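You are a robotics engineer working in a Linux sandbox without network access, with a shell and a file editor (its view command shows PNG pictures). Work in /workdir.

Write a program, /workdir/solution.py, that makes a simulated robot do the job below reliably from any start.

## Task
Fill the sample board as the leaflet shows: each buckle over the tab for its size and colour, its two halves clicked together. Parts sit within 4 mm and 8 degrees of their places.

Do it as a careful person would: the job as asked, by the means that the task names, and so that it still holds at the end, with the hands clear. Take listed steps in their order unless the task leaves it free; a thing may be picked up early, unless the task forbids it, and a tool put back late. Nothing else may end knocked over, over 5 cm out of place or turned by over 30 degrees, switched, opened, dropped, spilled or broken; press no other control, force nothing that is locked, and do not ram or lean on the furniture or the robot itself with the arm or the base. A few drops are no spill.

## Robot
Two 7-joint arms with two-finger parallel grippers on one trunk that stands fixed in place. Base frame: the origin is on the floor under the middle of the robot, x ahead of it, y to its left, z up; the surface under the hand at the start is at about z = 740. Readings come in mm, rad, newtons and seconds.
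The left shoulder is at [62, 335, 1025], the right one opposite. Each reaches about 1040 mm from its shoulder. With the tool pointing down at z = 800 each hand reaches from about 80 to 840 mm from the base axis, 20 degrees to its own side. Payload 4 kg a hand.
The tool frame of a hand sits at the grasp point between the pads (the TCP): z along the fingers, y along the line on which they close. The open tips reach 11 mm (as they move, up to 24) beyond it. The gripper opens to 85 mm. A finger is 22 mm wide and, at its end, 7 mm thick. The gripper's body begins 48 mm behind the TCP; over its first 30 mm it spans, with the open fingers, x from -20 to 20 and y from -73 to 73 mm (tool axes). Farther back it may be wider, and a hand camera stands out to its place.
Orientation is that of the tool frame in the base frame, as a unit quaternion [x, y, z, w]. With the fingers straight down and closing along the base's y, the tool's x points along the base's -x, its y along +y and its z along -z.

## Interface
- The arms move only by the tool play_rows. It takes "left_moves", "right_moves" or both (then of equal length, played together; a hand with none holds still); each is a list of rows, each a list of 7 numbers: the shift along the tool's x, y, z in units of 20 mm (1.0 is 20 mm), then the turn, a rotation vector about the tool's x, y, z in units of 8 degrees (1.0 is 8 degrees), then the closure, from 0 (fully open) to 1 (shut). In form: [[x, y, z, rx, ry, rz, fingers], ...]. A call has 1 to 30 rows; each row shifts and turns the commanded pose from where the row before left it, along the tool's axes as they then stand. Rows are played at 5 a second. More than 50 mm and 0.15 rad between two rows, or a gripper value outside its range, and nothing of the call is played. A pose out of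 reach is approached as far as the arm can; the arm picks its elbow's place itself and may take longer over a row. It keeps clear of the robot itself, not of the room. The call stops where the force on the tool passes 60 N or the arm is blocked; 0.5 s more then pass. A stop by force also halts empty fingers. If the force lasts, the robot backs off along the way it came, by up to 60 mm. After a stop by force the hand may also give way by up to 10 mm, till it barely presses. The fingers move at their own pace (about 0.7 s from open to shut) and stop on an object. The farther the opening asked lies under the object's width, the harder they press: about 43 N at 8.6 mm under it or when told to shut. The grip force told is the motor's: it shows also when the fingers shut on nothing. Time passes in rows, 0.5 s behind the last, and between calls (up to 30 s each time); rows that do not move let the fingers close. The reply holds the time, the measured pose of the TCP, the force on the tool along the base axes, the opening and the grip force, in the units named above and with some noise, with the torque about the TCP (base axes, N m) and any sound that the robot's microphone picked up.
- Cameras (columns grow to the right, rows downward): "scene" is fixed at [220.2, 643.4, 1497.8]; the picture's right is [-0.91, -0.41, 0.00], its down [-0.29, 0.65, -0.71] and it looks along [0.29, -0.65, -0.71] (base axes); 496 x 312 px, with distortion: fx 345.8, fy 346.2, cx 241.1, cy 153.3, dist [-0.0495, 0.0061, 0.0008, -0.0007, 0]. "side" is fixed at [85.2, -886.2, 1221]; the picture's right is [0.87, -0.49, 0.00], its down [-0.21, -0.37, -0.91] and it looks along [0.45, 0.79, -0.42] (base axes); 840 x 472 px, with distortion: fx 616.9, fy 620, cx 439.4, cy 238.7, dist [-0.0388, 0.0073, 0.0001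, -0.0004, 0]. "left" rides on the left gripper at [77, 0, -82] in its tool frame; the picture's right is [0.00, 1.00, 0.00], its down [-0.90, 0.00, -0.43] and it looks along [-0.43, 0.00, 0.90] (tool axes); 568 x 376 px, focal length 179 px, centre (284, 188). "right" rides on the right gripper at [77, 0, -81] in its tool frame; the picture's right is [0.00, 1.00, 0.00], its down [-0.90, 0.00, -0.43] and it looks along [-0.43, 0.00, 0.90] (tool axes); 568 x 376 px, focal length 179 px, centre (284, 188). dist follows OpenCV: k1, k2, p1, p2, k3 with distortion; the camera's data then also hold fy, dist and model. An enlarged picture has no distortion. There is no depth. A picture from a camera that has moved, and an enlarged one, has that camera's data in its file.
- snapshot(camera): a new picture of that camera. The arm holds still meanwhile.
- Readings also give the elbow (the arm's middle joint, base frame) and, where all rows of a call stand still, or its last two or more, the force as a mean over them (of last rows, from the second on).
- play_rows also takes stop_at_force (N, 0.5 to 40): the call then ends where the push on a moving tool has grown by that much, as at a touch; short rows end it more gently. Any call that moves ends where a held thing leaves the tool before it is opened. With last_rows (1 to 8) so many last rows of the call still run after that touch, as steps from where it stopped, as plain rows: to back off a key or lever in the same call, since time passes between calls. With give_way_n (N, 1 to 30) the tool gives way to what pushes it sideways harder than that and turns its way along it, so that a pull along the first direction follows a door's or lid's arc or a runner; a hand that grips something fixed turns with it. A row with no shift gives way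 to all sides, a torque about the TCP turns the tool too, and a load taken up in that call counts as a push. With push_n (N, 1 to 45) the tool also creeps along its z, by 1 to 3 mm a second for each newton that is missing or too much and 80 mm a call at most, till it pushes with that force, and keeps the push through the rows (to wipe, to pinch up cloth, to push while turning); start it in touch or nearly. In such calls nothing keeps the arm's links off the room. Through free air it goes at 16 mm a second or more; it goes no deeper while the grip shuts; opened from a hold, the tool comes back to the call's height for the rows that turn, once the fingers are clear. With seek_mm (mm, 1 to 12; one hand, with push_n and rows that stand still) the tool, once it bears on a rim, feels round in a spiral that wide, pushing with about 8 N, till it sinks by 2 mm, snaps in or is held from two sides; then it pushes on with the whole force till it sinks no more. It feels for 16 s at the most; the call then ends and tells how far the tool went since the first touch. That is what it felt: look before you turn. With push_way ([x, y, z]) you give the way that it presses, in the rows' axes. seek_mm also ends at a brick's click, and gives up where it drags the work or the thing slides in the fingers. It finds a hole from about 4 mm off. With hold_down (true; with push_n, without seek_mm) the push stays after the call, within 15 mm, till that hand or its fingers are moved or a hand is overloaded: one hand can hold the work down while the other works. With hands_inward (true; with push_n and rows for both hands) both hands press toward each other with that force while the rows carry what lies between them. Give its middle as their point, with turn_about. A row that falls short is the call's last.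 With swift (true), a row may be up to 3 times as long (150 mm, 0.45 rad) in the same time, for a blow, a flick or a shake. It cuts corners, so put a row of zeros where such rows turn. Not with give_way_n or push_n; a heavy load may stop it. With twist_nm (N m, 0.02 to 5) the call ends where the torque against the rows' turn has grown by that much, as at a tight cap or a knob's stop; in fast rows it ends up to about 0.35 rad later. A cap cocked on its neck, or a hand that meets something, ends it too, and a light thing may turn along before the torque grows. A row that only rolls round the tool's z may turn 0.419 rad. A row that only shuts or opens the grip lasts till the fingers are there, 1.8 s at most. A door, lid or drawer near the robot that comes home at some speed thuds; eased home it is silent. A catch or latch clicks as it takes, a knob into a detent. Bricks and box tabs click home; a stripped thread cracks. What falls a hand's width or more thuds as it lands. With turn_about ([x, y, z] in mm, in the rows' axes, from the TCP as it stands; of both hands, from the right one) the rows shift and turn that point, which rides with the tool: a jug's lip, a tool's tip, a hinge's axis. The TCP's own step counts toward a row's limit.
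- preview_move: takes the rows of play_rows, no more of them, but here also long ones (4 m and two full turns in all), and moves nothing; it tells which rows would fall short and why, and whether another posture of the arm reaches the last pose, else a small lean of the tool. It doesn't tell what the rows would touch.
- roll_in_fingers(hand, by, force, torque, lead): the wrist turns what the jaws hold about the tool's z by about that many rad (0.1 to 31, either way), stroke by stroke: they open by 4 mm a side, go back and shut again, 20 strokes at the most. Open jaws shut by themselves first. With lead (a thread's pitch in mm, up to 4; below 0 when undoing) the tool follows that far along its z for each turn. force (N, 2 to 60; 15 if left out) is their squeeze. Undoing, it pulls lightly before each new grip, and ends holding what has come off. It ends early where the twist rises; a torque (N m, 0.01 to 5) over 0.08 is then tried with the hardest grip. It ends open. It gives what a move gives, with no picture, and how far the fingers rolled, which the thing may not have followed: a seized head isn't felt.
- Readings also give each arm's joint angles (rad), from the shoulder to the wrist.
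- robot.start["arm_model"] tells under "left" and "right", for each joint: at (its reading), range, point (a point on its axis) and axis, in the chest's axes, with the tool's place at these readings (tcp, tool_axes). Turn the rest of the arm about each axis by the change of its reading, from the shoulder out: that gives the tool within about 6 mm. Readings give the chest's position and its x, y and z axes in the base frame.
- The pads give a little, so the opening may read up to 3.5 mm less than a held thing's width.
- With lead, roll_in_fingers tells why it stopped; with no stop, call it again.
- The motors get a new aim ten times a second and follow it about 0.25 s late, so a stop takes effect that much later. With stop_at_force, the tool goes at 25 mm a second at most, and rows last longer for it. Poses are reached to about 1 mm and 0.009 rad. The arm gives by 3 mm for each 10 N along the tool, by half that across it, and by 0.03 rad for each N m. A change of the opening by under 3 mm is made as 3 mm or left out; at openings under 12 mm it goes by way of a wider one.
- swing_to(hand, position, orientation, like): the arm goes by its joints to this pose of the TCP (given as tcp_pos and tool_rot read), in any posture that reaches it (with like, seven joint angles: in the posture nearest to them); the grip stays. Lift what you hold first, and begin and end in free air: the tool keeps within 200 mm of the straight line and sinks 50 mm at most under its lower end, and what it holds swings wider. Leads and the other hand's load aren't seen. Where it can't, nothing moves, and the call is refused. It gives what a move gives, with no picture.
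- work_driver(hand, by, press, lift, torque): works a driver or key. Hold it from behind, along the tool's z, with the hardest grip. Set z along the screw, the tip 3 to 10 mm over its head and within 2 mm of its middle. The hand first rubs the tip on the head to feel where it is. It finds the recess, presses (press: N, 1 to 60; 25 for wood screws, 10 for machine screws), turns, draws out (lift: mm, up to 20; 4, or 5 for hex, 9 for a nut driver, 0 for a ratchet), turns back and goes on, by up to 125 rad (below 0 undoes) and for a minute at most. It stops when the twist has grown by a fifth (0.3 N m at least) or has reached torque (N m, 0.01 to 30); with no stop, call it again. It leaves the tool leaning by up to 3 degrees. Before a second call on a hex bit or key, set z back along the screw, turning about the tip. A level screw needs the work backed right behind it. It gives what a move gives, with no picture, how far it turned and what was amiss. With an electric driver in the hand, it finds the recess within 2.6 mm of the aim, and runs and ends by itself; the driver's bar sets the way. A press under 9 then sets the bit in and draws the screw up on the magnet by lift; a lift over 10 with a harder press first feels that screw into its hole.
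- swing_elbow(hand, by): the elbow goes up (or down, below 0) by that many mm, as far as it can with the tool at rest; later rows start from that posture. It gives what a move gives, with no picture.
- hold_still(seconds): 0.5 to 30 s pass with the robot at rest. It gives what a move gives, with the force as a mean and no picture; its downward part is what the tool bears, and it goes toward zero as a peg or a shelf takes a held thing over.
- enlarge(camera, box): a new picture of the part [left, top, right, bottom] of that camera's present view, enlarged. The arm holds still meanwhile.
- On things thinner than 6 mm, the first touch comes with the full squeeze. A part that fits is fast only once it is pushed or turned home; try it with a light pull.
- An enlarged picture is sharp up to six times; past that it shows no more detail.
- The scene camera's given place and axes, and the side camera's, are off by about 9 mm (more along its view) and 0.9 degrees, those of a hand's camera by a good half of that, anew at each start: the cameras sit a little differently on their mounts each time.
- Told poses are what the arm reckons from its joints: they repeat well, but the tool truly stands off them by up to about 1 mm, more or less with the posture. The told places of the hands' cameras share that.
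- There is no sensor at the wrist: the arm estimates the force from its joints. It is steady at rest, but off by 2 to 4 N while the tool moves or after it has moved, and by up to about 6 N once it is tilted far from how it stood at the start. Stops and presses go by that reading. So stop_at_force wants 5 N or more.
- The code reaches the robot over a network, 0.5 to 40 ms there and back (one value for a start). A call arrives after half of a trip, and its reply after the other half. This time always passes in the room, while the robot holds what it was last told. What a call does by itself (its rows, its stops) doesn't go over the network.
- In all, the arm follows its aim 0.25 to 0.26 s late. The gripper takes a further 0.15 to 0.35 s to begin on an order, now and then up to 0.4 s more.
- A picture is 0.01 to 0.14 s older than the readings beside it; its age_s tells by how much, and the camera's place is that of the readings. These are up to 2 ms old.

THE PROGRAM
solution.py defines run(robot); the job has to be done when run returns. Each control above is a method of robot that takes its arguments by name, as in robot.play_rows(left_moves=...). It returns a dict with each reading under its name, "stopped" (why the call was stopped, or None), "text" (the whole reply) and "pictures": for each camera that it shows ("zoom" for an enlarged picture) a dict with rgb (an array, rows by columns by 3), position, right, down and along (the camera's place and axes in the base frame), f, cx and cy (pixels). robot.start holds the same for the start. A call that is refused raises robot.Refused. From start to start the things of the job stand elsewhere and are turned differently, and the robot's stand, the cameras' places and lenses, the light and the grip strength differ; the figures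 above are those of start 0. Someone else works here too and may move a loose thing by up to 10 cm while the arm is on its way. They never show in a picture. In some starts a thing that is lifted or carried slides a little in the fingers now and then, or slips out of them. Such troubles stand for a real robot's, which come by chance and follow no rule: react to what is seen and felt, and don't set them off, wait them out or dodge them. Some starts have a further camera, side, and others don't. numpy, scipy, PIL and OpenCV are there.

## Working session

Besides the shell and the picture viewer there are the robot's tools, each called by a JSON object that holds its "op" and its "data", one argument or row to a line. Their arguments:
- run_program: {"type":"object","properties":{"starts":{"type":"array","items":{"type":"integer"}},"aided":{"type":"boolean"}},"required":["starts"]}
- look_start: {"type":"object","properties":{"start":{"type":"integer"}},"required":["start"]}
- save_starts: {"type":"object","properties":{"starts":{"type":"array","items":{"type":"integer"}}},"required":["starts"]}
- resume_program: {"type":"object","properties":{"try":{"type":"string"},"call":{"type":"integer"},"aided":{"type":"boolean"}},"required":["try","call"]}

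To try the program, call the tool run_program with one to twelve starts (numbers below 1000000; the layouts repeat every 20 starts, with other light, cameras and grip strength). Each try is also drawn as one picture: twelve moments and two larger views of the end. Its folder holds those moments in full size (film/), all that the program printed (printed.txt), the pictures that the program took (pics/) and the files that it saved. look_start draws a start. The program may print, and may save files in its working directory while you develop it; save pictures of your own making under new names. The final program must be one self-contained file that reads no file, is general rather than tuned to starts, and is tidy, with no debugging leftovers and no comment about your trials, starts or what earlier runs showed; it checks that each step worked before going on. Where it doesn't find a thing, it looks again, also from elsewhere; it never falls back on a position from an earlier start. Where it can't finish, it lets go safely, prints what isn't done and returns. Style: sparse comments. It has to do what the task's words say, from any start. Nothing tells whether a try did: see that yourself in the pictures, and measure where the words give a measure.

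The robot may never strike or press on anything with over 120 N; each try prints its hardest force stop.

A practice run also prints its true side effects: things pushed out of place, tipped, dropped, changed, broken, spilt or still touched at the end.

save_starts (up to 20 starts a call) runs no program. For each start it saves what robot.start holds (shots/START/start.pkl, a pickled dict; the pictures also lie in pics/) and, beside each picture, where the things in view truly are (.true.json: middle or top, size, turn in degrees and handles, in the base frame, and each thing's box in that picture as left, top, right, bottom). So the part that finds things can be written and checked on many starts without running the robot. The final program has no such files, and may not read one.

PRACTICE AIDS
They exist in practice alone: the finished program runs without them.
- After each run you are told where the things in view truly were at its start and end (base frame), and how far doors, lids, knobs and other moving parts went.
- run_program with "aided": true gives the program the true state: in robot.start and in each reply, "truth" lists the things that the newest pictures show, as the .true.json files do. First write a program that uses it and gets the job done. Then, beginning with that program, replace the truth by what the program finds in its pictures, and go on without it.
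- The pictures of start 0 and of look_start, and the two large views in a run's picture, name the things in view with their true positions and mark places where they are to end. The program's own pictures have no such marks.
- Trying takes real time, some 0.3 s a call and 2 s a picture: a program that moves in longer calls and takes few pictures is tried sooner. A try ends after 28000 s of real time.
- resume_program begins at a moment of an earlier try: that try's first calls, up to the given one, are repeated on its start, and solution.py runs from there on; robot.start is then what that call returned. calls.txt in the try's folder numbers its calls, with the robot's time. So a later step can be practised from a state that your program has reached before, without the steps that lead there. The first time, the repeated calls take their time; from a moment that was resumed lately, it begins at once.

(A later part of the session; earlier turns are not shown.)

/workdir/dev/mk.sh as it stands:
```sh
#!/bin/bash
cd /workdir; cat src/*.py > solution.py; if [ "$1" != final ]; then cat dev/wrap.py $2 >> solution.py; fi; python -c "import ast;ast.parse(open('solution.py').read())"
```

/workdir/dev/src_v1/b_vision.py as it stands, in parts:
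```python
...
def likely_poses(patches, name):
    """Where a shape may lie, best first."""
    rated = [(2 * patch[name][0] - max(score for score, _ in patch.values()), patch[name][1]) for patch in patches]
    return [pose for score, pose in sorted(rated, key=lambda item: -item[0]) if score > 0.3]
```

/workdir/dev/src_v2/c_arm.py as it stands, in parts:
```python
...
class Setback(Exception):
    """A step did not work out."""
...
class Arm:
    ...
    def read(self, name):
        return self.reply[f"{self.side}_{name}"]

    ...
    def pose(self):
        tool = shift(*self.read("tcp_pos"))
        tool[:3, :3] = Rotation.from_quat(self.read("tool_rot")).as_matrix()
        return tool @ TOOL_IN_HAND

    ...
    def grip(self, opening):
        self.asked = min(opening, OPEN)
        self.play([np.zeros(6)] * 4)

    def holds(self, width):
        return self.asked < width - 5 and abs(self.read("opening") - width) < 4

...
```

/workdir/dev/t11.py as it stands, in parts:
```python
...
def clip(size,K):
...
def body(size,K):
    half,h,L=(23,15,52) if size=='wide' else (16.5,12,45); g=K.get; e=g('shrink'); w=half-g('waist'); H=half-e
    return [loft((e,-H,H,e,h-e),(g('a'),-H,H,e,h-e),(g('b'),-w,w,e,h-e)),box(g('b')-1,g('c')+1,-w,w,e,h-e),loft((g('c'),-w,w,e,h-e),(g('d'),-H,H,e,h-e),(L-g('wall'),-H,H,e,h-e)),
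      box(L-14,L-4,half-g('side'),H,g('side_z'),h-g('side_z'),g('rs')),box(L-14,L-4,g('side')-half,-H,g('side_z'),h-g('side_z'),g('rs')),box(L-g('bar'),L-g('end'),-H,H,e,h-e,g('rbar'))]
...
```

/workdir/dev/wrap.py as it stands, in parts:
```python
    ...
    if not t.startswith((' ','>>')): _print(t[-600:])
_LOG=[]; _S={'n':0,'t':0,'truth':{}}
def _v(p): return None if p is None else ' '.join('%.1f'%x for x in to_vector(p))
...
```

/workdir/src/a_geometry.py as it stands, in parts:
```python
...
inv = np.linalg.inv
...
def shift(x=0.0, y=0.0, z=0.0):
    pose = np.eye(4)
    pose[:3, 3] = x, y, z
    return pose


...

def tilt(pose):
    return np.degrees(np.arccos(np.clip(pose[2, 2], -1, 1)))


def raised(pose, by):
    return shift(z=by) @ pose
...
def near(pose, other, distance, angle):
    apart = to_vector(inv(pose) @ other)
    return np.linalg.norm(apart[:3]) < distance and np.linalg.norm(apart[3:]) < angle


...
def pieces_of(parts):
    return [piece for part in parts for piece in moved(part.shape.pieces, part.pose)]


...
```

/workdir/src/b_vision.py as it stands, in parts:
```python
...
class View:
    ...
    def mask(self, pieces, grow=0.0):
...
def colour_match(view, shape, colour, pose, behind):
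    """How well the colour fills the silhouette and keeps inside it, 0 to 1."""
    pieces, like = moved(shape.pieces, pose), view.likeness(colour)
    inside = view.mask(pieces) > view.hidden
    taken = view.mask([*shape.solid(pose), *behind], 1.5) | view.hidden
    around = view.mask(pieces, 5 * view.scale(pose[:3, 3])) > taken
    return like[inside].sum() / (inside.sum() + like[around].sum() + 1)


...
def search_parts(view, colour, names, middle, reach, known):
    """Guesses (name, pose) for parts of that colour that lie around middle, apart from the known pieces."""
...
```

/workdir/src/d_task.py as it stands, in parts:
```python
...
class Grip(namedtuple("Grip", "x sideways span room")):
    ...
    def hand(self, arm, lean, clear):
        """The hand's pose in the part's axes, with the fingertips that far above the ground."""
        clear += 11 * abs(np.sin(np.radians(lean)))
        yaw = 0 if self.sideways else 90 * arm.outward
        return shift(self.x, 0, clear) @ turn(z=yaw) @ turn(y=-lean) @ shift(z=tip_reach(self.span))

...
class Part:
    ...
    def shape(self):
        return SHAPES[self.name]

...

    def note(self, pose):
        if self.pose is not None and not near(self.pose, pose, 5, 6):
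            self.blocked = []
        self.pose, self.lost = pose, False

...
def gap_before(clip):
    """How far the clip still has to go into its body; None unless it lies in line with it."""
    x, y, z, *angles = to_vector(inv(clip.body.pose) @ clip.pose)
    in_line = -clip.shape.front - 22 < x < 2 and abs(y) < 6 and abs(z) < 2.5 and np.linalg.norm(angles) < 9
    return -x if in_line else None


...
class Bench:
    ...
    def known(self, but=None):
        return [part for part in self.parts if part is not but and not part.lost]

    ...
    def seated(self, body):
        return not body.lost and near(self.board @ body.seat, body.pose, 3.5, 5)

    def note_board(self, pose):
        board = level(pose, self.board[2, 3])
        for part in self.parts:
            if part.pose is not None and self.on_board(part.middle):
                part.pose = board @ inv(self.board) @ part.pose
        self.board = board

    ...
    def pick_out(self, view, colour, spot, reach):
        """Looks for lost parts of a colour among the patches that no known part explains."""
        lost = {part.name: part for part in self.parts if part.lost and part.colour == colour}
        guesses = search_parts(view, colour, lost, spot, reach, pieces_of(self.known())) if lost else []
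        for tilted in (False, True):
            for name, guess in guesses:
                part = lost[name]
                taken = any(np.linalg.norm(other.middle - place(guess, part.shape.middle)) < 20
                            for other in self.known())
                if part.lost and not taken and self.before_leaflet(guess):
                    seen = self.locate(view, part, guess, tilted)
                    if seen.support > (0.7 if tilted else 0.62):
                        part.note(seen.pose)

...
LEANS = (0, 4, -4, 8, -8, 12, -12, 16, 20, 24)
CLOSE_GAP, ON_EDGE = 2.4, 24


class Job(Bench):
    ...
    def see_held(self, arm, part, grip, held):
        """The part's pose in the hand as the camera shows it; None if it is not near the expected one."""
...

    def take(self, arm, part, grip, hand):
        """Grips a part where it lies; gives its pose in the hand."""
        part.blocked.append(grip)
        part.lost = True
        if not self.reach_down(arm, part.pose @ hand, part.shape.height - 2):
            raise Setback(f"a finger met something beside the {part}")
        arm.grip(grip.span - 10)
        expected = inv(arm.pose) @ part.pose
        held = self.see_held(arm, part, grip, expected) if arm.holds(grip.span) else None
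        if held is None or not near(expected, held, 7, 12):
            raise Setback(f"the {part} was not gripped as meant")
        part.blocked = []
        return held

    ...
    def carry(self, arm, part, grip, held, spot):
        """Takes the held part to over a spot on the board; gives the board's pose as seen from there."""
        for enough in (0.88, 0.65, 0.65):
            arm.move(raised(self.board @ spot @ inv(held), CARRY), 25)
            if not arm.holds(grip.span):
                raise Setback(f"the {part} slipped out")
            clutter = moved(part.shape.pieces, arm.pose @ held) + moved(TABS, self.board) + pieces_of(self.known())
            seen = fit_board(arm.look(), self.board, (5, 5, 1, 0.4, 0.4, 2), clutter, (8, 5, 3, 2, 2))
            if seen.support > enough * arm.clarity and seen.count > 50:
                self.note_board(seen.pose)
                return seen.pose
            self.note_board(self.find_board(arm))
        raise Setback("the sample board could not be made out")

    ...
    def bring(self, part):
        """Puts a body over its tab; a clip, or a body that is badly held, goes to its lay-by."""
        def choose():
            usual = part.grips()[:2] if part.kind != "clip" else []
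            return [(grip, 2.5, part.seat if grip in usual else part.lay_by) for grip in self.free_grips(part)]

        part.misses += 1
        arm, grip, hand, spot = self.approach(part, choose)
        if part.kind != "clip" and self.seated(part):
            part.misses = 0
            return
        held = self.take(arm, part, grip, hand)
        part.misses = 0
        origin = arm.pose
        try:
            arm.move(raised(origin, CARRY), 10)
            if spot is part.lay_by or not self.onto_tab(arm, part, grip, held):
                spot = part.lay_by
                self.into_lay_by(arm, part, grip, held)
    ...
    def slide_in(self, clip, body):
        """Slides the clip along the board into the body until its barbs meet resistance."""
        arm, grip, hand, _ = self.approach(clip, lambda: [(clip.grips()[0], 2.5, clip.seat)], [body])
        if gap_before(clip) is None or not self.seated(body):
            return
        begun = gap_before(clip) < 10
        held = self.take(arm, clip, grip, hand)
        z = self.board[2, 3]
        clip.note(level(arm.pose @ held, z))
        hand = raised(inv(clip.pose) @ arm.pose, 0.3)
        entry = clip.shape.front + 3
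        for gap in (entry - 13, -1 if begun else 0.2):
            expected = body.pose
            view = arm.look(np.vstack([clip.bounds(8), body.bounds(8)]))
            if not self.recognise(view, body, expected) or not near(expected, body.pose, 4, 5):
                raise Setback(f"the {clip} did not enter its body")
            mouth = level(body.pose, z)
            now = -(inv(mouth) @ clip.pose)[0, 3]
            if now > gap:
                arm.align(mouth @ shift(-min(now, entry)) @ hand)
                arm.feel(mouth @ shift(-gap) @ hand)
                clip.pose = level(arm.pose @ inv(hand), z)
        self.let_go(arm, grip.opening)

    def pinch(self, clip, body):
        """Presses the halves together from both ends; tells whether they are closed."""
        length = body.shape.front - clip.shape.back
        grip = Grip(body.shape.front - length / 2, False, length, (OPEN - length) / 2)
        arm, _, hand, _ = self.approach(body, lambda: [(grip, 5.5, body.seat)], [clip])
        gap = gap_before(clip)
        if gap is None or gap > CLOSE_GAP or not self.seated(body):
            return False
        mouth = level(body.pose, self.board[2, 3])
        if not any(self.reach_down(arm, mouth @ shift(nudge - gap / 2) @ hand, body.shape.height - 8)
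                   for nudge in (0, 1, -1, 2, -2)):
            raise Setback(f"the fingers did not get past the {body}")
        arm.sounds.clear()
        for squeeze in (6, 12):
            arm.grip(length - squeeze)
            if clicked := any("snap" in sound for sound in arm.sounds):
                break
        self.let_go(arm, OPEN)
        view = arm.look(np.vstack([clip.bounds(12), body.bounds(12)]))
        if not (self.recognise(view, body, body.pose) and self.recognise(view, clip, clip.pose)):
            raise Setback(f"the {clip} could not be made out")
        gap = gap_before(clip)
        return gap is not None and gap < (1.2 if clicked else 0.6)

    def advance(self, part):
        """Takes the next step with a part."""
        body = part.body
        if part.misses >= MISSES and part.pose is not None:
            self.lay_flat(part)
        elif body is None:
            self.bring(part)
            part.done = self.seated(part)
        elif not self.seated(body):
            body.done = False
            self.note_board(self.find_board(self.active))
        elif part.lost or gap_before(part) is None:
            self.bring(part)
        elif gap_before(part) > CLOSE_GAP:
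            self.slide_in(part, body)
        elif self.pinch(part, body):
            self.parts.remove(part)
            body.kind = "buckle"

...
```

View /workdir/dev/a.png

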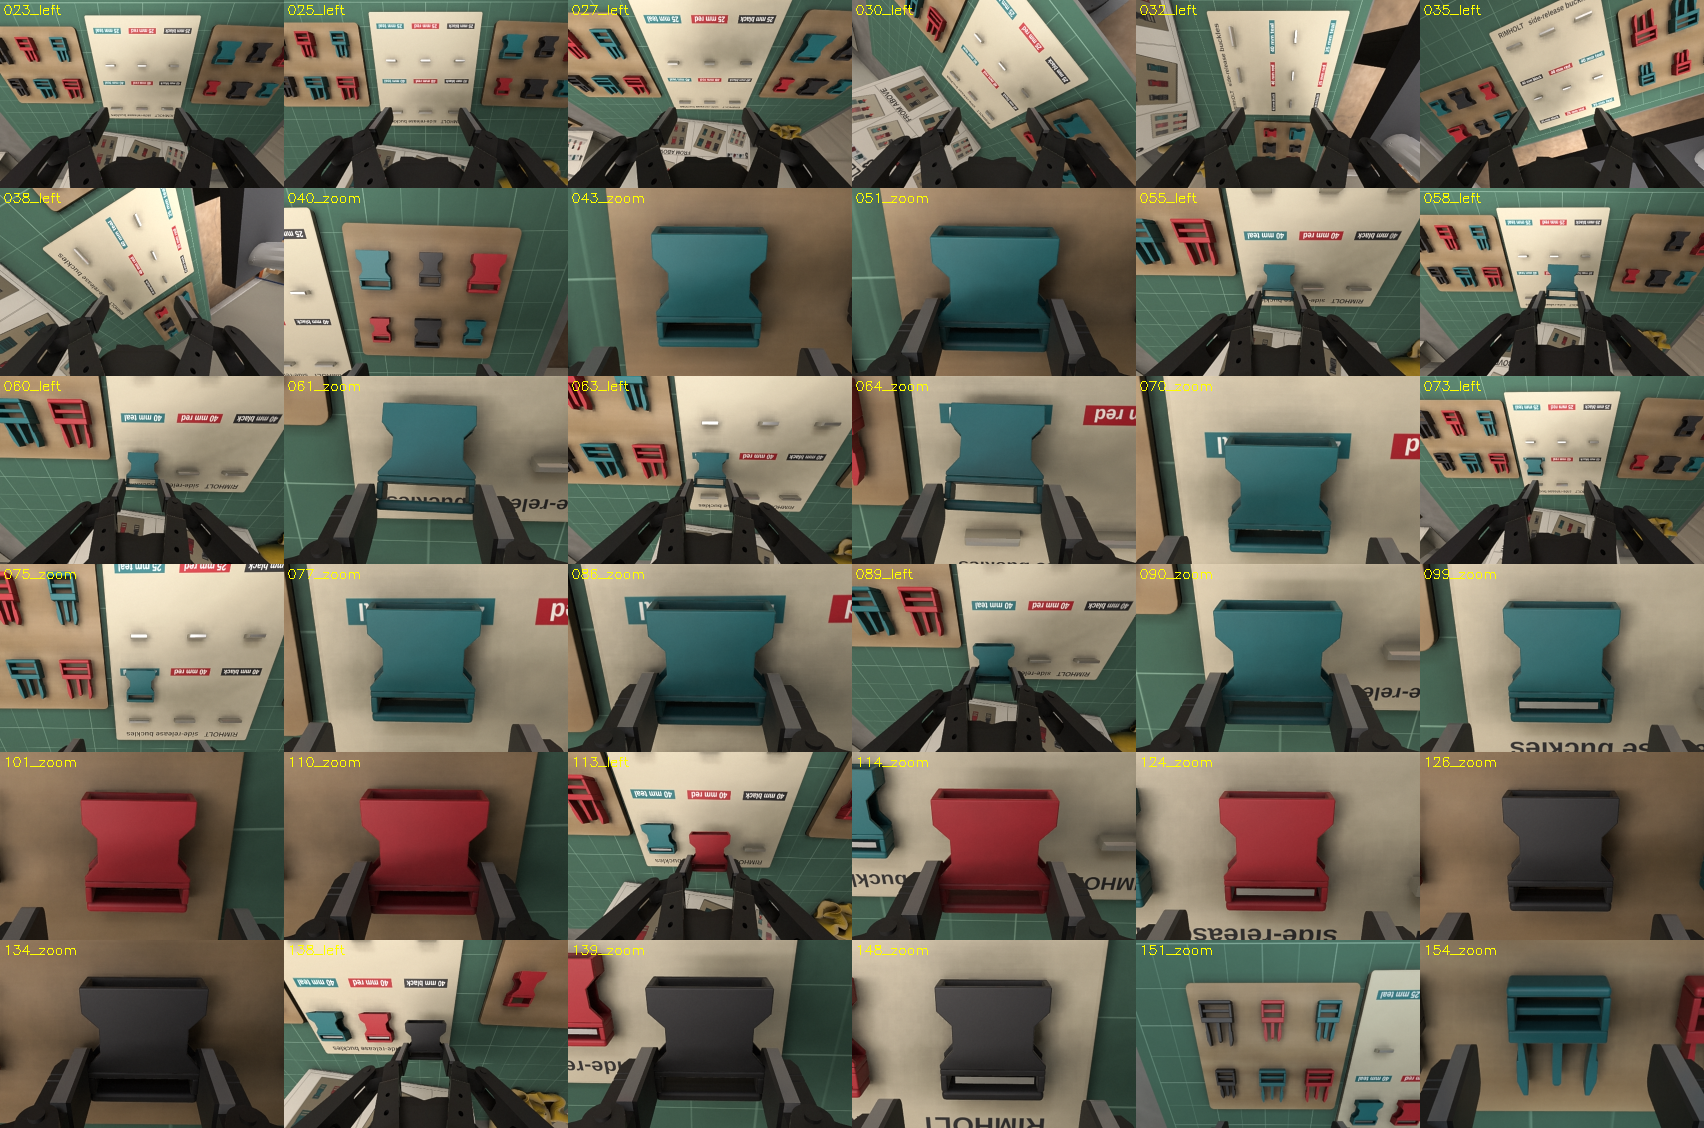

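```bash
cd /workdir; python - <<'E'
def sub(f,a,b,n=1):
    s=open(f).read(); assert s.count(a)==n,(a,s.count(a)); open(f,'w').write(s.replace(a,b))
g='src/a_geometry.py'; v='src/b_vision.py'; t='src/d_task.py'
sub(g,'''def tilt(pose):
    return np.degrees(np.arccos(np.clip(pose[2, 2], -1, 1)))


''','')
sub(v,'''    inside = view.mask(pieces) > view.hidden
''','''    inside = view.mask(pieces) > (view.mask(behind) | view.hidden)
''')
sub(t,'''        guesses = search_parts(view, colour, lost, spot, reach, pieces_of(self.known())) if lost else []
''','''        guesses = search_parts(view, colour, lost, spot, reach, pieces_of(self.known())) if lost else []
        guesses += [(part.name, pose) for part in lost.values() for pose in part.haunts()]
''')
sub(t,'''    def note(self, pose):
''','''    def likely_poses(self):
        """Where it was last and, for a clip, inside its body."""
        return [part.pose for part in (self, self.body) if part is not None and part.pose is not None]

    def note(self, pose):
''')
sub(t,'part.haunts()','part.likely_poses()')
sub(t,'''    def note_board(self, pose):
''','''    def placed(self, part):
        return self.seated(part) if part.body is None else not part.lost and gap_before(part) is not None

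    def note_board(self, pose):
''')
sub(t,'''        if part.kind != "clip" and self.seated(part):
            part.misses = 0
''','''        if self.placed(part):
            part.misses = 0
''')
sub(t,'''        elif part.lost or gap_before(part) is None:
''','''        elif not self.placed(part):
''')
sub(t,'CLOSE_GAP, ON_EDGE = 2.4, 24\n','PINCH_GAP = {"wide": 2.4, "narrow": 5}\nON_EDGE = 24\n')
sub(t,'gap > CLOSE_GAP or','gap > PINCH_GAP[clip.size] or')
sub(t,'gap_before(part) > CLOSE_GAP:','gap_before(part) > PINCH_GAP[part.size]:')
sub(t,'''    def take(self, arm, part, grip, hand):
        """Grips a part where it lies; gives its pose in the hand."""
''','''    def take(self, arm, part, grip, hand, hidden=False):
        """Grips a part where it lies; gives its pose in the hand."""
''')
sub(t,'''        held = self.see_held(arm, part, grip, expected) if arm.holds(grip.span) else None
        if held is None or not near(expected, held, 7, 12):
''','''        held = expected if hidden else self.see_held(arm, part, grip, expected)
        if not arm.holds(grip.span) or held is None or not near(expected, held, 7, 12):
''')
sub(t,'''        begun = gap_before(clip) < 10
        held = self.take(arm, clip, grip, hand)
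''','''        begun = gap_before(clip) < clip.shape.front - 8
        held = self.take(arm, clip, grip, hand, hidden=begun)
''')
s=open('dev/wrap.py').read()
s=s.replace("_LOG=[];","def tilt(pose): return np.degrees(np.arccos(np.clip(pose[2,2],-1,1)))\n_LOG=[];")
open('dev/wrap.py','w').write(s)
E
grep -n "def slide_in" -A26 src/d_task.py; grep -n "def see_held" -A20 src/d_task.py
```

```text
490:    def slide_in(self, clip, body):
491-        """Slides the clip along the board into the body until its barbs meet resistance."""
492-        arm, grip, hand, _ = self.approach(clip, lambda: [(clip.grips()[0], 2.5, clip.seat)], [body])
493-        if gap_before(clip) is None or not self.seated(body):
494-            return
495-        begun = gap_before(clip) < clip.shape.front - 8
496-        held = self.take(arm, clip, grip, hand, hidden=begun)
497-        z = self.board[2, 3]
498-        clip.note(level(arm.pose @ held, z))
499-        hand = raised(inv(clip.pose) @ arm.pose, 0.3)
500-        entry = clip.shape.front + 3
501-        for gap in (entry - 13, -1 if begun else 0.2):
502-            expected = body.pose
503-            view = arm.look(np.vstack([clip.bounds(8), body.bounds(8)]))
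504-            if not self.recognise(view, body, expected) or not near(expected, body.pose, 4, 5):
505-                raise Setback(f"the {clip} did not enter its body")
506-            mouth = level(body.pose, z)
507-            now = -(inv(mouth) @ clip.pose)[0, 3]
508-            if now > gap:
509-                arm.align(mouth @ shift(-min(now, entry)) @ hand)
510-                arm.feel(mouth @ shift(-gap) @ hand)
511-                clip.pose = level(arm.pose @ inv(hand), z)
512-        self.let_go(arm, grip.opening)
513-
514-    def pinch(self, clip, body):
515-        """Presses the halves together from both ends; tells whether they are closed."""
516-        length = body.shape.front - clip.shape.back
335:    def see_held(self, arm, part, grip, held):
336-        """The part's pose in the hand as the camera shows it; None if it is not near the expected one."""
337-        part.pose = arm.pose @ held
338-        view = arm.look(part.bounds(14))
339-        behind = self.neighbours(part, part.middle) if part.middle[2] < self.board[2, 3] + 20 else ()
340-        best = fit_part(view, part.shape, part.colour, view.hand @ held, grip.leeway(2, 2), 4, behind)
341-        for swivel in (0, 15, -15):
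342-            if best.support < 0.85:
343-                about = turn(y=swivel) if grip.sideways else turn(x=swivel)
344-                start = view.hand @ held @ shift(grip.x) @ about @ shift(-grip.x)
345-                seen = fit_part(view, part.shape, part.colour, start, grip.leeway(8, 12), 9, behind)
346-                best = seen if seen.support > best.support + 0.05 else best
347-        if best.support < 0.65:
348-            return None
349-        held = inv(view.hand) @ best.pose
350-        if grip.sideways:
351-            arm.centre_on(held @ shift(grip.x))
352-        return held
353-
354-    def take(self, arm, part, grip, hand, hidden=False):
355-        """Grips a part where it lies; gives its pose in the hand."""
```

```bash
cd /workdir; python - <<'E'
def sub(f,a,b,n=1):
    s=open(f).read(); assert s.count(a)==n,(a,s.count(a)); open(f,'w').write(s.replace(a,b))
t='src/d_task.py'
sub(t,'''        """Grips a part where it lies; gives its pose in the hand."""
''','''        """Grips a part where it lies; gives its pose in the hand, as seen unless it is mostly hidden."""
''')
sub(t,'''        expected = inv(arm.pose) @ part.pose
        held = expected if hidden else self.see_held(arm, part, grip, expected)
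        if not arm.holds(grip.span) or held is None or not near(expected, held, 7, 12):
''','''        if not arm.holds(grip.span):
            raise Setback(f"the fingers missed the {part}")
        expected = inv(arm.pose) @ part.pose
        held = expected if hidden else self.see_held(arm, part, grip, expected)
        if held is None or not near(expected, held, 7, 12):
''')
E
cat > dev/exp5.py <<'E'
# slides stop short, clips and bodies get "lost", pinches get aborted
_rng=np.random.default_rng(int(_time.time()*1000)%100000); _E={'n':{}, 'short':None}
_si=Job.slide_in; _fe=Arm.feel
def _s(self,clip,body):
    k=_E['n'][str(clip)]=_E['n'].get(str(clip),0)+1
    _E['short']=(float(_rng.choice([2.5,3.5,4.5,6,9,14])),self,clip) if k==1 else None
    try: _si(self,clip,body)
    finally: _E['short']=None
    if k<=2:
        r=_rng.random()
        if r<.5: clip.lost=True
        if r<.2: clip.pose=None
        if .4<r<.6: body.lost=True
        print('  FORCED',clip,k,'lost',clip.lost,clip.pose is None,body.lost)
def _f(self,goal,step=2.0):
    if _E['short']:
        d,job,clip=_E['short']; way=inv(self.pose)@goal
        if abs(way[2,3])<2 and 12<np.linalg.norm(way[:2,3])<22 and gap_before(clip) is not None and gap_before(clip)<clip.shape.front-5:
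            u=goal[:3,3]-self.pose[:3,3]; goal=shift(*-(d-.2)*u/np.linalg.norm(u))@goal; print('  SHORT',clip,d)
    return _fe(self,goal,step)
Job.slide_in=_s; Arm.feel=_f
_p2=print
def print(*a):
    _p2(*(('  '+a[0],) if str(a[0]).startswith('Trying') else a))
E
dev/mk.sh dev dev/exp5.py
```

```text
(no output)
```

{"op": "run_program", "data": {
  "starts": [208,1,2,107,104],
  "aided": true
}}

```text
start 208: the program ran to its end; ended at 873 s after 585 calls; force stops 0; side effects: none; picture: runs/018_start208/film.png
truly, at the start (base frame, mm): wide black buckle body middle [453.0, 371.0, 755.0], turned -90.0 degrees; wide red buckle body middle [355.0, 453.0, 755.0], turned -90.0 degrees; wide teal buckle body middle [355.0, 289.0, 755.0], turned -90.0 degrees; narrow black buckle body middle [352.0, 371.0, 754.0], turned -90.0 degrees; narrow red buckle body middle [450.0, 289.0, 754.0], turned -90.0 degrees; narrow teal buckle body middle [449.0, 453.0, 754.0], turned -90.0 degrees; wide black buckle clip middle [343.0, -291.0, 755.0], turned -94.0 degrees; wide red buckle clip middle [455.0, -134.0, 755.0], turned -94.0 degrees; wide teal buckle clip middle [450.0, -216.0, 755.0], turned -94.0 degrees; narrow black buckle clip middle [441.0, -298.0, 754.0], turned -94.0 degrees; narrow red buckle clip middle [345.0, -209.0, 754.0], turned -94.0 degrees; narrow teal buckle clip middle [350.0, -128.0, 754.0], turned -94.0 degrees; buckle clip board middle [400.0, -213.0, 744.0], turned -94.0 degrees; leaflet middle [718.0, 111.0, 873.0], turned -84.0 degrees; buckle body board middle [401.0, 371.0, 744.0], turned -90.0 degrees; buckle sample board middle [415.0, 70.0, 751.0], turned -90.0 degrees
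truly, at the end (base frame, mm): wide black buckle body middle [496.0, 153.0, 757.0], turned -90.0 degrees; wide red buckle body middle [495.0, 69.0, 758.0], turned -89.0 degrees; wide teal buckle body middle [495.0, -13.0, 758.0], turned -90.0 degrees; narrow black buckle body middle [362.0, 153.0, 756.0], turned -89.0 degrees; narrow red buckle body middle [362.0, 69.0, 756.0], turned -87.0 degrees; narrow teal buckle body middle [362.0, -13.0, 756.0], turned -90.0 degrees; wide black buckle clip middle [473.0, 153.0, 757.0], turned -90.0 degrees; wide red buckle clip middle [472.0, 69.0, 758.0], turned -89.0 degrees; wide teal buckle clip middle [472.0, -13.0, 758.0], turned -90.0 degrees; narrow black buckle clip middle [339.0, 152.0, 756.0], turned -89.0 degrees; narrow red buckle clip middle [339.0, 67.0, 756.0], turned -87.0 degrees; narrow teal buckle clip middle [339.0, -13.0, 756.0], turned -90.0 degrees; buckle body board middle [401.0, 371.0, 744.0], turned -90.0 degrees; teal cord lock barrel middle [560.0, -595.0, 764.0], turned -90.0 degrees; buckle clip board middle [400.0, -213.0, 744.0], turned -94.0 degrees; red cord lock barrel middle [620.0, -595.0, 764.0], turned -90.0 degrees
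All six buckles are on their tabs and closed.
END sim 873 real 583 pictures 142 calls 585

start 1: the program ran to its end; ended at 914 s after 583 calls; force stops 0; side effects: none; picture: runs/018_start1/film.png
truly, at the start (base frame, mm): wide black buckle body middle [605.0, 410.0, 755.0], turned -87.0 degrees; wide red buckle body middle [503.0, 487.0, 755.0], turned -87.0 degrees; wide teal buckle body middle [511.0, 323.0, 755.0], turned -87.0 degrees; narrow black buckle body middle [503.0, 405.0, 754.0], turned -87.0 degrees; narrow red buckle body middle [605.0, 328.0, 754.0], turned -87.0 degrees; narrow teal buckle body middle [597.0, 491.0, 754.0], turned -87.0 degrees; wide black buckle clip middle [482.0, -239.0, 755.0], turned -88.0 degrees; wide red buckle clip middle [578.0, -71.0, 755.0], turned -88.0 degrees; wide teal buckle clip middle [581.0, -153.0, 755.0], turned -88.0 degrees; narrow black buckle clip middle [581.0, -235.0, 754.0], turned -88.0 degrees; narrow red buckle clip middle [475.0, -157.0, 754.0], turned -88.0 degrees; narrow teal buckle clip middle [472.0, -75.0, 754.0], turned -88.0 degrees; buckle clip board middle [530.0, -155.0, 744.0], turned -88.0 degrees; buckle body board middle [553.0, 407.0, 744.0], turned -87.0 degrees; buckle sample board middle [565.0, 120.0, 751.0], turned -90.0 degrees
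truly, at the end (base frame, mm): wide black buckle body middle [647.0, 204.0, 757.0], turned -91.0 degrees; wide red buckle body middle [647.0, 122.0, 757.0], turned -90.0 degrees; wide teal buckle body middle [647.0, 38.0, 757.0], turned -90.0 degrees; narrow black buckle body middle [513.0, 204.0, 756.0], turned -91.0 degrees; narrow red buckle body middle [514.0, 121.0, 756.0], turned -91.0 degrees; narrow teal buckle body middle [514.0, 38.0, 756.0], turned -92.0 degrees; wide black buckle clip middle [623.0, 204.0, 757.0], turned -91.0 degrees; wide red buckle clip middle [624.0, 122.0, 757.0], turned -90.0 degrees; wide teal buckle clip middle [624.0, 38.0, 757.0], turned -90.0 degrees; narrow black buckle clip middle [490.0, 204.0, 756.0], turned -91.0 degrees; narrow red buckle clip middle [490.0, 122.0, 756.0], turned -91.0 degrees; narrow teal buckle clip middle [490.0, 38.0, 756.0], turned -92.0 degrees; buckle body board middle [553.0, 407.0, 744.0], turned -87.0 degrees; teal cord lock barrel middle [710.0, -545.0, 764.0], turned -90.0 degrees; buckle clip board middle [530.0, -155.0, 744.0], turned -88.0 degrees
All six buckles are on their tabs and closed.
END sim 914 real 596 pictures 151 calls 583

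start 2: the program ran to its end; ended at 789 s after 534 calls; force stops 0; side effects: none; picture: runs/018_start2/film.png
truly, at the start (base frame, mm): wide black buckle body middle [657.0, 307.0, 755.0], turned -85.0 degrees; wide red buckle body middle [552.0, 381.0, 755.0], turned -85.0 degrees; wide teal buckle body middle [566.0, 217.0, 755.0], turned -85.0 degrees; narrow black buckle body middle [556.0, 299.0, 754.0], turned -85.0 degrees; narrow red buckle body middle [660.0, 225.0, 754.0], turned -85.0 degrees; narrow teal buckle body middle [647.0, 388.0, 754.0], turned -85.0 degrees; wide black buckle clip middle [541.0, -338.0, 755.0], turned -94.0 degrees; wide red buckle clip middle [655.0, -182.0, 755.0], turned -94.0 degrees; wide teal buckle clip middle [649.0, -264.0, 755.0], turned -94.0 degrees; narrow black buckle clip middle [639.0, -345.0, 754.0], turned -94.0 degrees; narrow red buckle clip middle [543.0, -256.0, 754.0], turned -94.0 degrees; narrow teal buckle clip middle [549.0, -174.0, 754.0], turned -94.0 degrees; buckle body board middle [605.0, 303.0, 744.0], turned -85.0 degrees; buckle sample board middle [615.0, 20.0, 751.0], turned -90.0 degrees; buckle clip board middle [598.0, -260.0, 744.0], turned -94.0 degrees
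truly, at the end (base frame, mm): wide black buckle body middle [697.0, 103.0, 757.0], turned -89.0 degrees; wide red buckle body middle [697.0, 20.0, 758.0], turned -90.0 degrees; wide teal buckle body middle [696.0, -64.0, 757.0], turned -89.0 degrees; narrow black buckle body middle [563.0, 103.0, 756.0], turned -90.0 degrees; narrow red buckle body middle [563.0, 19.0, 756.0], turned -88.0 degrees; narrow teal buckle body middle [563.0, -63.0, 756.0], turned -90.0 degrees; wide black buckle clip middle [673.0, 102.0, 757.0], turned -89.0 degrees; wide red buckle clip middle [674.0, 20.0, 758.0], turned -90.0 degrees; wide teal buckle clip middle [673.0, -64.0, 757.0], turned -89.0 degrees; narrow black buckle clip middle [540.0, 103.0, 756.0], turned -90.0 degrees; narrow red buckle clip middle [539.0, 18.0, 756.0], turned -88.0 degrees; narrow teal buckle clip middle [540.0, -63.0, 756.0], turned -90.0 degrees; buckle body board middle [605.0, 303.0, 744.0], turned -85.0 degrees; buckle clip board middle [598.0, -260.0, 744.0], turned -94.0 degrees
All six buckles are on their tabs and closed.
END sim 789 real 508 pictures 130 calls 534

start 107: the program ran to its end; ended at 946 s after 623 calls; force stops 0; side effects: none; picture: runs/018_start107/film.png
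truly, at the start (base frame, mm): wide black buckle body middle [508.0, 301.0, 755.0], turned -89.0 degrees; wide red buckle body middle [408.0, 381.0, 755.0], turned -89.0 degrees; wide teal buckle body middle [412.0, 217.0, 755.0], turned -89.0 degrees; narrow black buckle body middle [407.0, 299.0, 754.0], turned -89.0 degrees; narrow red buckle body middle [507.0, 219.0, 754.0], turned -89.0 degrees; narrow teal buckle body middle [503.0, 383.0, 754.0], turned -89.0 degrees; wide black buckle clip middle [407.0, -342.0, 755.0], turned -93.0 degrees; wide red buckle clip middle [519.0, -185.0, 755.0], turned -93.0 degrees; wide teal buckle clip middle [514.0, -267.0, 755.0], turned -93.0 degrees; narrow black buckle clip middle [506.0, -348.0, 754.0], turned -93.0 degrees; narrow red buckle clip middle [409.0, -260.0, 754.0], turned -93.0 degrees; narrow teal buckle clip middle [414.0, -179.0, 754.0], turned -93.0 degrees; buckle clip board middle [464.0, -264.0, 744.0], turned -93.0 degrees; buckle sample board middle [465.0, 20.0, 751.0], turned -90.0 degrees; buckle body board middle [456.0, 300.0, 744.0], turned -89.0 degrees; leaflet middle [837.0, -95.0, 873.0], turned -103.0 degrees
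truly, at the end (base frame, mm): wide black buckle body middle [546.0, 102.0, 757.0], turned -89.0 degrees; wide red buckle body middle [546.0, 18.0, 757.0], turned -89.0 degrees; wide teal buckle body middle [546.0, -65.0, 758.0], turned -90.0 degrees; narrow black buckle body middle [413.0, 102.0, 756.0], turned -89.0 degrees; narrow red buckle body middle [412.0, 18.0, 756.0], turned -86.0 degrees; narrow teal buckle body middle [412.0, -66.0, 756.0], turned -88.0 degrees; wide black buckle clip middle [523.0, 102.0, 757.0], turned -89.0 degrees; wide red buckle clip middle [523.0, 18.0, 757.0], turned -89.0 degrees; wide teal buckle clip middle [522.0, -65.0, 758.0], turned -90.0 degrees; narrow black buckle clip middle [389.0, 101.0, 756.0], turned -89.0 degrees; narrow red buckle clip middle [389.0, 16.0, 756.0], turned -86.0 degrees; narrow teal buckle clip middle [388.0, -66.0, 756.0], turned -88.0 degrees; buckle body board middle [456.0, 300.0, 744.0], turned -89.0 degrees; buckle clip board middle [464.0, -264.0, 744.0], turned -93.0 degrees; teal cord lock barrel middle [610.0, -645.0, 764.0], turned -90.0 degrees; red cord lock barrel middle [670.0, -645.0, 764.0], turned -90.0 degrees
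All six buckles are on their tabs and closed.
END sim 946 real 620 pictures 154 calls 623

start 104: the program ran to its end; ended at 860 s after 544 calls; force stops 0; side effects: none; picture: runs/018_start104/film.png
truly, at the start (base frame, mm): wide black buckle body middle [503.0, 399.0, 755.0], turned -95.0 degrees; wide red buckle body middle [412.0, 490.0, 755.0], turned -95.0 degrees; wide teal buckle body middle [398.0, 326.0, 755.0], turned -95.0 degrees; narrow black buckle body middle [402.0, 408.0, 754.0], turned -95.0 degrees; narrow red buckle body middle [492.0, 318.0, 754.0], turned -95.0 degrees; narrow teal buckle body middle [506.0, 481.0, 754.0], turned -95.0 degrees; wide black buckle clip middle [393.0, -235.0, 755.0], turned -90.0 degrees; wide red buckle clip middle [494.0, -70.0, 755.0], turned -90.0 degrees; wide teal buckle clip middle [495.0, -152.0, 755.0], turned -90.0 degrees; narrow black buckle clip middle [492.0, -234.0, 754.0], turned -90.0 degrees; narrow red buckle clip middle [389.0, -153.0, 754.0], turned -90.0 degrees; narrow teal buckle clip middle [389.0, -71.0, 754.0], turned -90.0 degrees; buckle body board middle [451.0, 404.0, 744.0], turned -95.0 degrees; buckle clip board middle [444.0, -152.0, 744.0], turned -90.0 degrees; buckle sample board middle [465.0, 120.0, 751.0], turned -90.0 degrees; leaflet middle [868.0, 78.0, 873.0], turned -107.0 degrees
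truly, at the end (base frame, mm): wide black buckle body middle [547.0, 204.0, 758.0], turned -91.0 degrees; wide red buckle body middle [547.0, 121.0, 757.0], turned -90.0 degrees; wide teal buckle body middle [548.0, 36.0, 757.0], turned -90.0 degrees; narrow black buckle body middle [413.0, 203.0, 756.0], turned -90.0 degrees; narrow red buckle body middle [413.0, 120.0, 756.0], turned -90.0 degrees; narrow teal buckle body middle [412.0, 37.0, 756.0], turned -89.0 degrees; wide black buckle clip middle [524.0, 205.0, 758.0], turned -91.0 degrees; wide red buckle clip middle [524.0, 121.0, 757.0], turned -90.0 degrees; wide teal buckle clip middle [524.0, 36.0, 757.0], turned -90.0 degrees; narrow black buckle clip middle [390.0, 203.0, 756.0], turned -90.0 degrees; narrow red buckle clip middle [390.0, 121.0, 756.0], turned -90.0 degrees; narrow teal buckle clip middle [389.0, 37.0, 756.0], turned -89.0 degrees; buckle body board middle [451.0, 404.0, 744.0], turned -95.0 degrees; teal cord lock barrel middle [610.0, -545.0, 764.0], turned -90.0 degrees; red cord lock barrel middle [670.0, -545.0, 764.0], turned -90.0 degrees; barrel block middle [670.0, -545.0, 746.0], turned -90.0 degrees
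All six buckles are on their tabs and closed.
END sim 860 real 567 pictures 127 calls 544
```

```bash
cd /workdir && ls && cat dev/mk.sh && grep "Trying\|SHORT\|FORCED" runs/018*/trace.txt | head -60
```

```text
dev
pics
runs
shots
solution.py
src
start0
#!/bin/bash
cd /workdir; cat src/*.py > solution.py; if [ "$1" != final ]; then cat dev/wrap.py $2 >> solution.py; fi; python -c "import ast;ast.parse(open('solution.py').read())"
runs/018_start1/trace.txt:  Trying again: stopped in row 3 (right hand): the held thing left the tool; the commanded pose is now the measured one
runs/018_start1/trace.txt:  FORCED wide teal clip 1 lost False False False
runs/018_start1/trace.txt:  FORCED wide red clip 1 lost True False False
runs/018_start1/trace.txt:  FORCED wide black clip 1 lost False False False
runs/018_start1/trace.txt:  SHORT narrow teal clip 14.0
runs/018_start1/trace.txt:  FORCED narrow teal clip 1 lost False False False
runs/018_start1/trace.txt:  FORCED narrow teal clip 2 lost True False False
runs/018_start1/trace.txt:  SHORT narrow red clip 14.0
runs/018_start1/trace.txt:  FORCED narrow red clip 1 lost False False False
runs/018_start1/trace.txt:  FORCED narrow red clip 2 lost False False True
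runs/018_start1/trace.txt:  SHORT narrow black clip 6.0
runs/018_start1/trace.txt:  FORCED narrow black clip 1 lost True True False
runs/018_start1/trace.txt:  FORCED narrow black clip 2 lost False False False
runs/018_start104/trace.txt:  FORCED wide teal clip 1 lost False False True
runs/018_start104/trace.txt:  FORCED wide red clip 1 lost False False False
runs/018_start104/trace.txt:  Trying again: stopped in row 6 (right hand): the held thing left the tool; the commanded pose is now the measured one
runs/018_start104/trace.txt:  FORCED wide black clip 1 lost True False False
runs/018_start104/trace.txt:  SHORT narrow teal clip 6.0
runs/018_start104/trace.txt:  FORCED narrow teal clip 1 lost True True False
runs/018_start104/trace.txt:  SHORT narrow red clip 3.5
runs/018_start104/trace.txt:  FORCED narrow red clip 1 lost False False False
runs/018_start104/trace.txt:  SHORT narrow black clip 2.5
runs/018_start104/trace.txt:  FORCED narrow black clip 1 lost False False False
runs/018_start107/trace.txt:  FORCED wide teal clip 1 lost True False False
runs/018_start107/trace.txt:  FORCED wide red clip 1 lost True False False
runs/018_start107/trace.txt:  FORCED wide black clip 1 lost False False True
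runs/018_start107/trace.txt:  Trying again: stopped in row 12 (left hand): the held thing left the tool; the commanded pose is now the measured one
runs/018_start107/trace.txt:  Trying again: the fingers missed the narrow teal body
runs/018_start107/trace.txt:  Trying again: a finger met something beside the narrow teal body
runs/018_start107/trace.txt:  Trying again: a finger met something beside the narrow teal body
runs/018_start107/trace.txt:  Trying again: a finger met something beside the narrow teal body
runs/018_start107/trace.txt:  SHORT narrow teal clip 2.5
runs/018_start107/trace.txt:  FORCED narrow teal clip 1 lost False False False
runs/018_start107/trace.txt:  SHORT narrow red clip 4.5
runs/018_start107/trace.txt:  FORCED narrow red clip 1 lost True False True
runs/018_start107/trace.txt:  SHORT narrow black clip 9.0
runs/018_start107/trace.txt:  FORCED narrow black clip 1 lost True False True
runs/018_start107/trace.txt:  FORCED narrow black clip 2 lost False False False
runs/018_start2/trace.txt:  FORCED wide teal clip 1 lost True False False
runs/018_start2/trace.txt:  FORCED wide red clip 1 lost True False False
runs/018_start2/trace.txt:  FORCED wide black clip 1 lost False False False
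runs/018_start2/trace.txt:  SHORT narrow teal clip 2.5
runs/018_start2/trace.txt:  FORCED narrow teal clip 1 lost True True False
runs/018_start2/trace.txt:  SHORT narrow red clip 14.0
runs/018_start2/trace.txt:  FORCED narrow red clip 1 lost True False False
runs/018_start2/trace.txt:  FORCED narrow red clip 2 lost True False False
runs/018_start2/trace.txt:  SHORT narrow black clip 2.5
runs/018_start2/trace.txt:  FORCED narrow black clip 1 lost False False True
runs/018_start208/trace.txt:  FORCED wide teal clip 1 lost False False False
runs/018_start208/trace.txt:  FORCED wide teal clip 2 lost True False False
runs/018_start208/trace.txt:  FORCED wide red clip 1 lost False False False
runs/018_start208/trace.txt:  FORCED wide black clip 1 lost True False False
runs/018_start208/trace.txt:  SHORT narrow teal clip 14.0
runs/018_start208/trace.txt:  FORCED narrow teal clip 1 lost True False False
runs/018_start208/trace.txt:  FORCED narrow teal clip 2 lost True False False
runs/018_start208/trace.txt:  SHORT narrow red clip 6.0
runs/018_start208/trace.txt:  FORCED narrow red clip 1 lost False False False
runs/018_start208/trace.txt:  FORCED narrow red clip 2 lost True False True
runs/018_start208/trace.txt:  SHORT narrow black clip 9.0
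runs/018_start208/trace.txt:  FORCED narrow black clip 1 lost False False False
```

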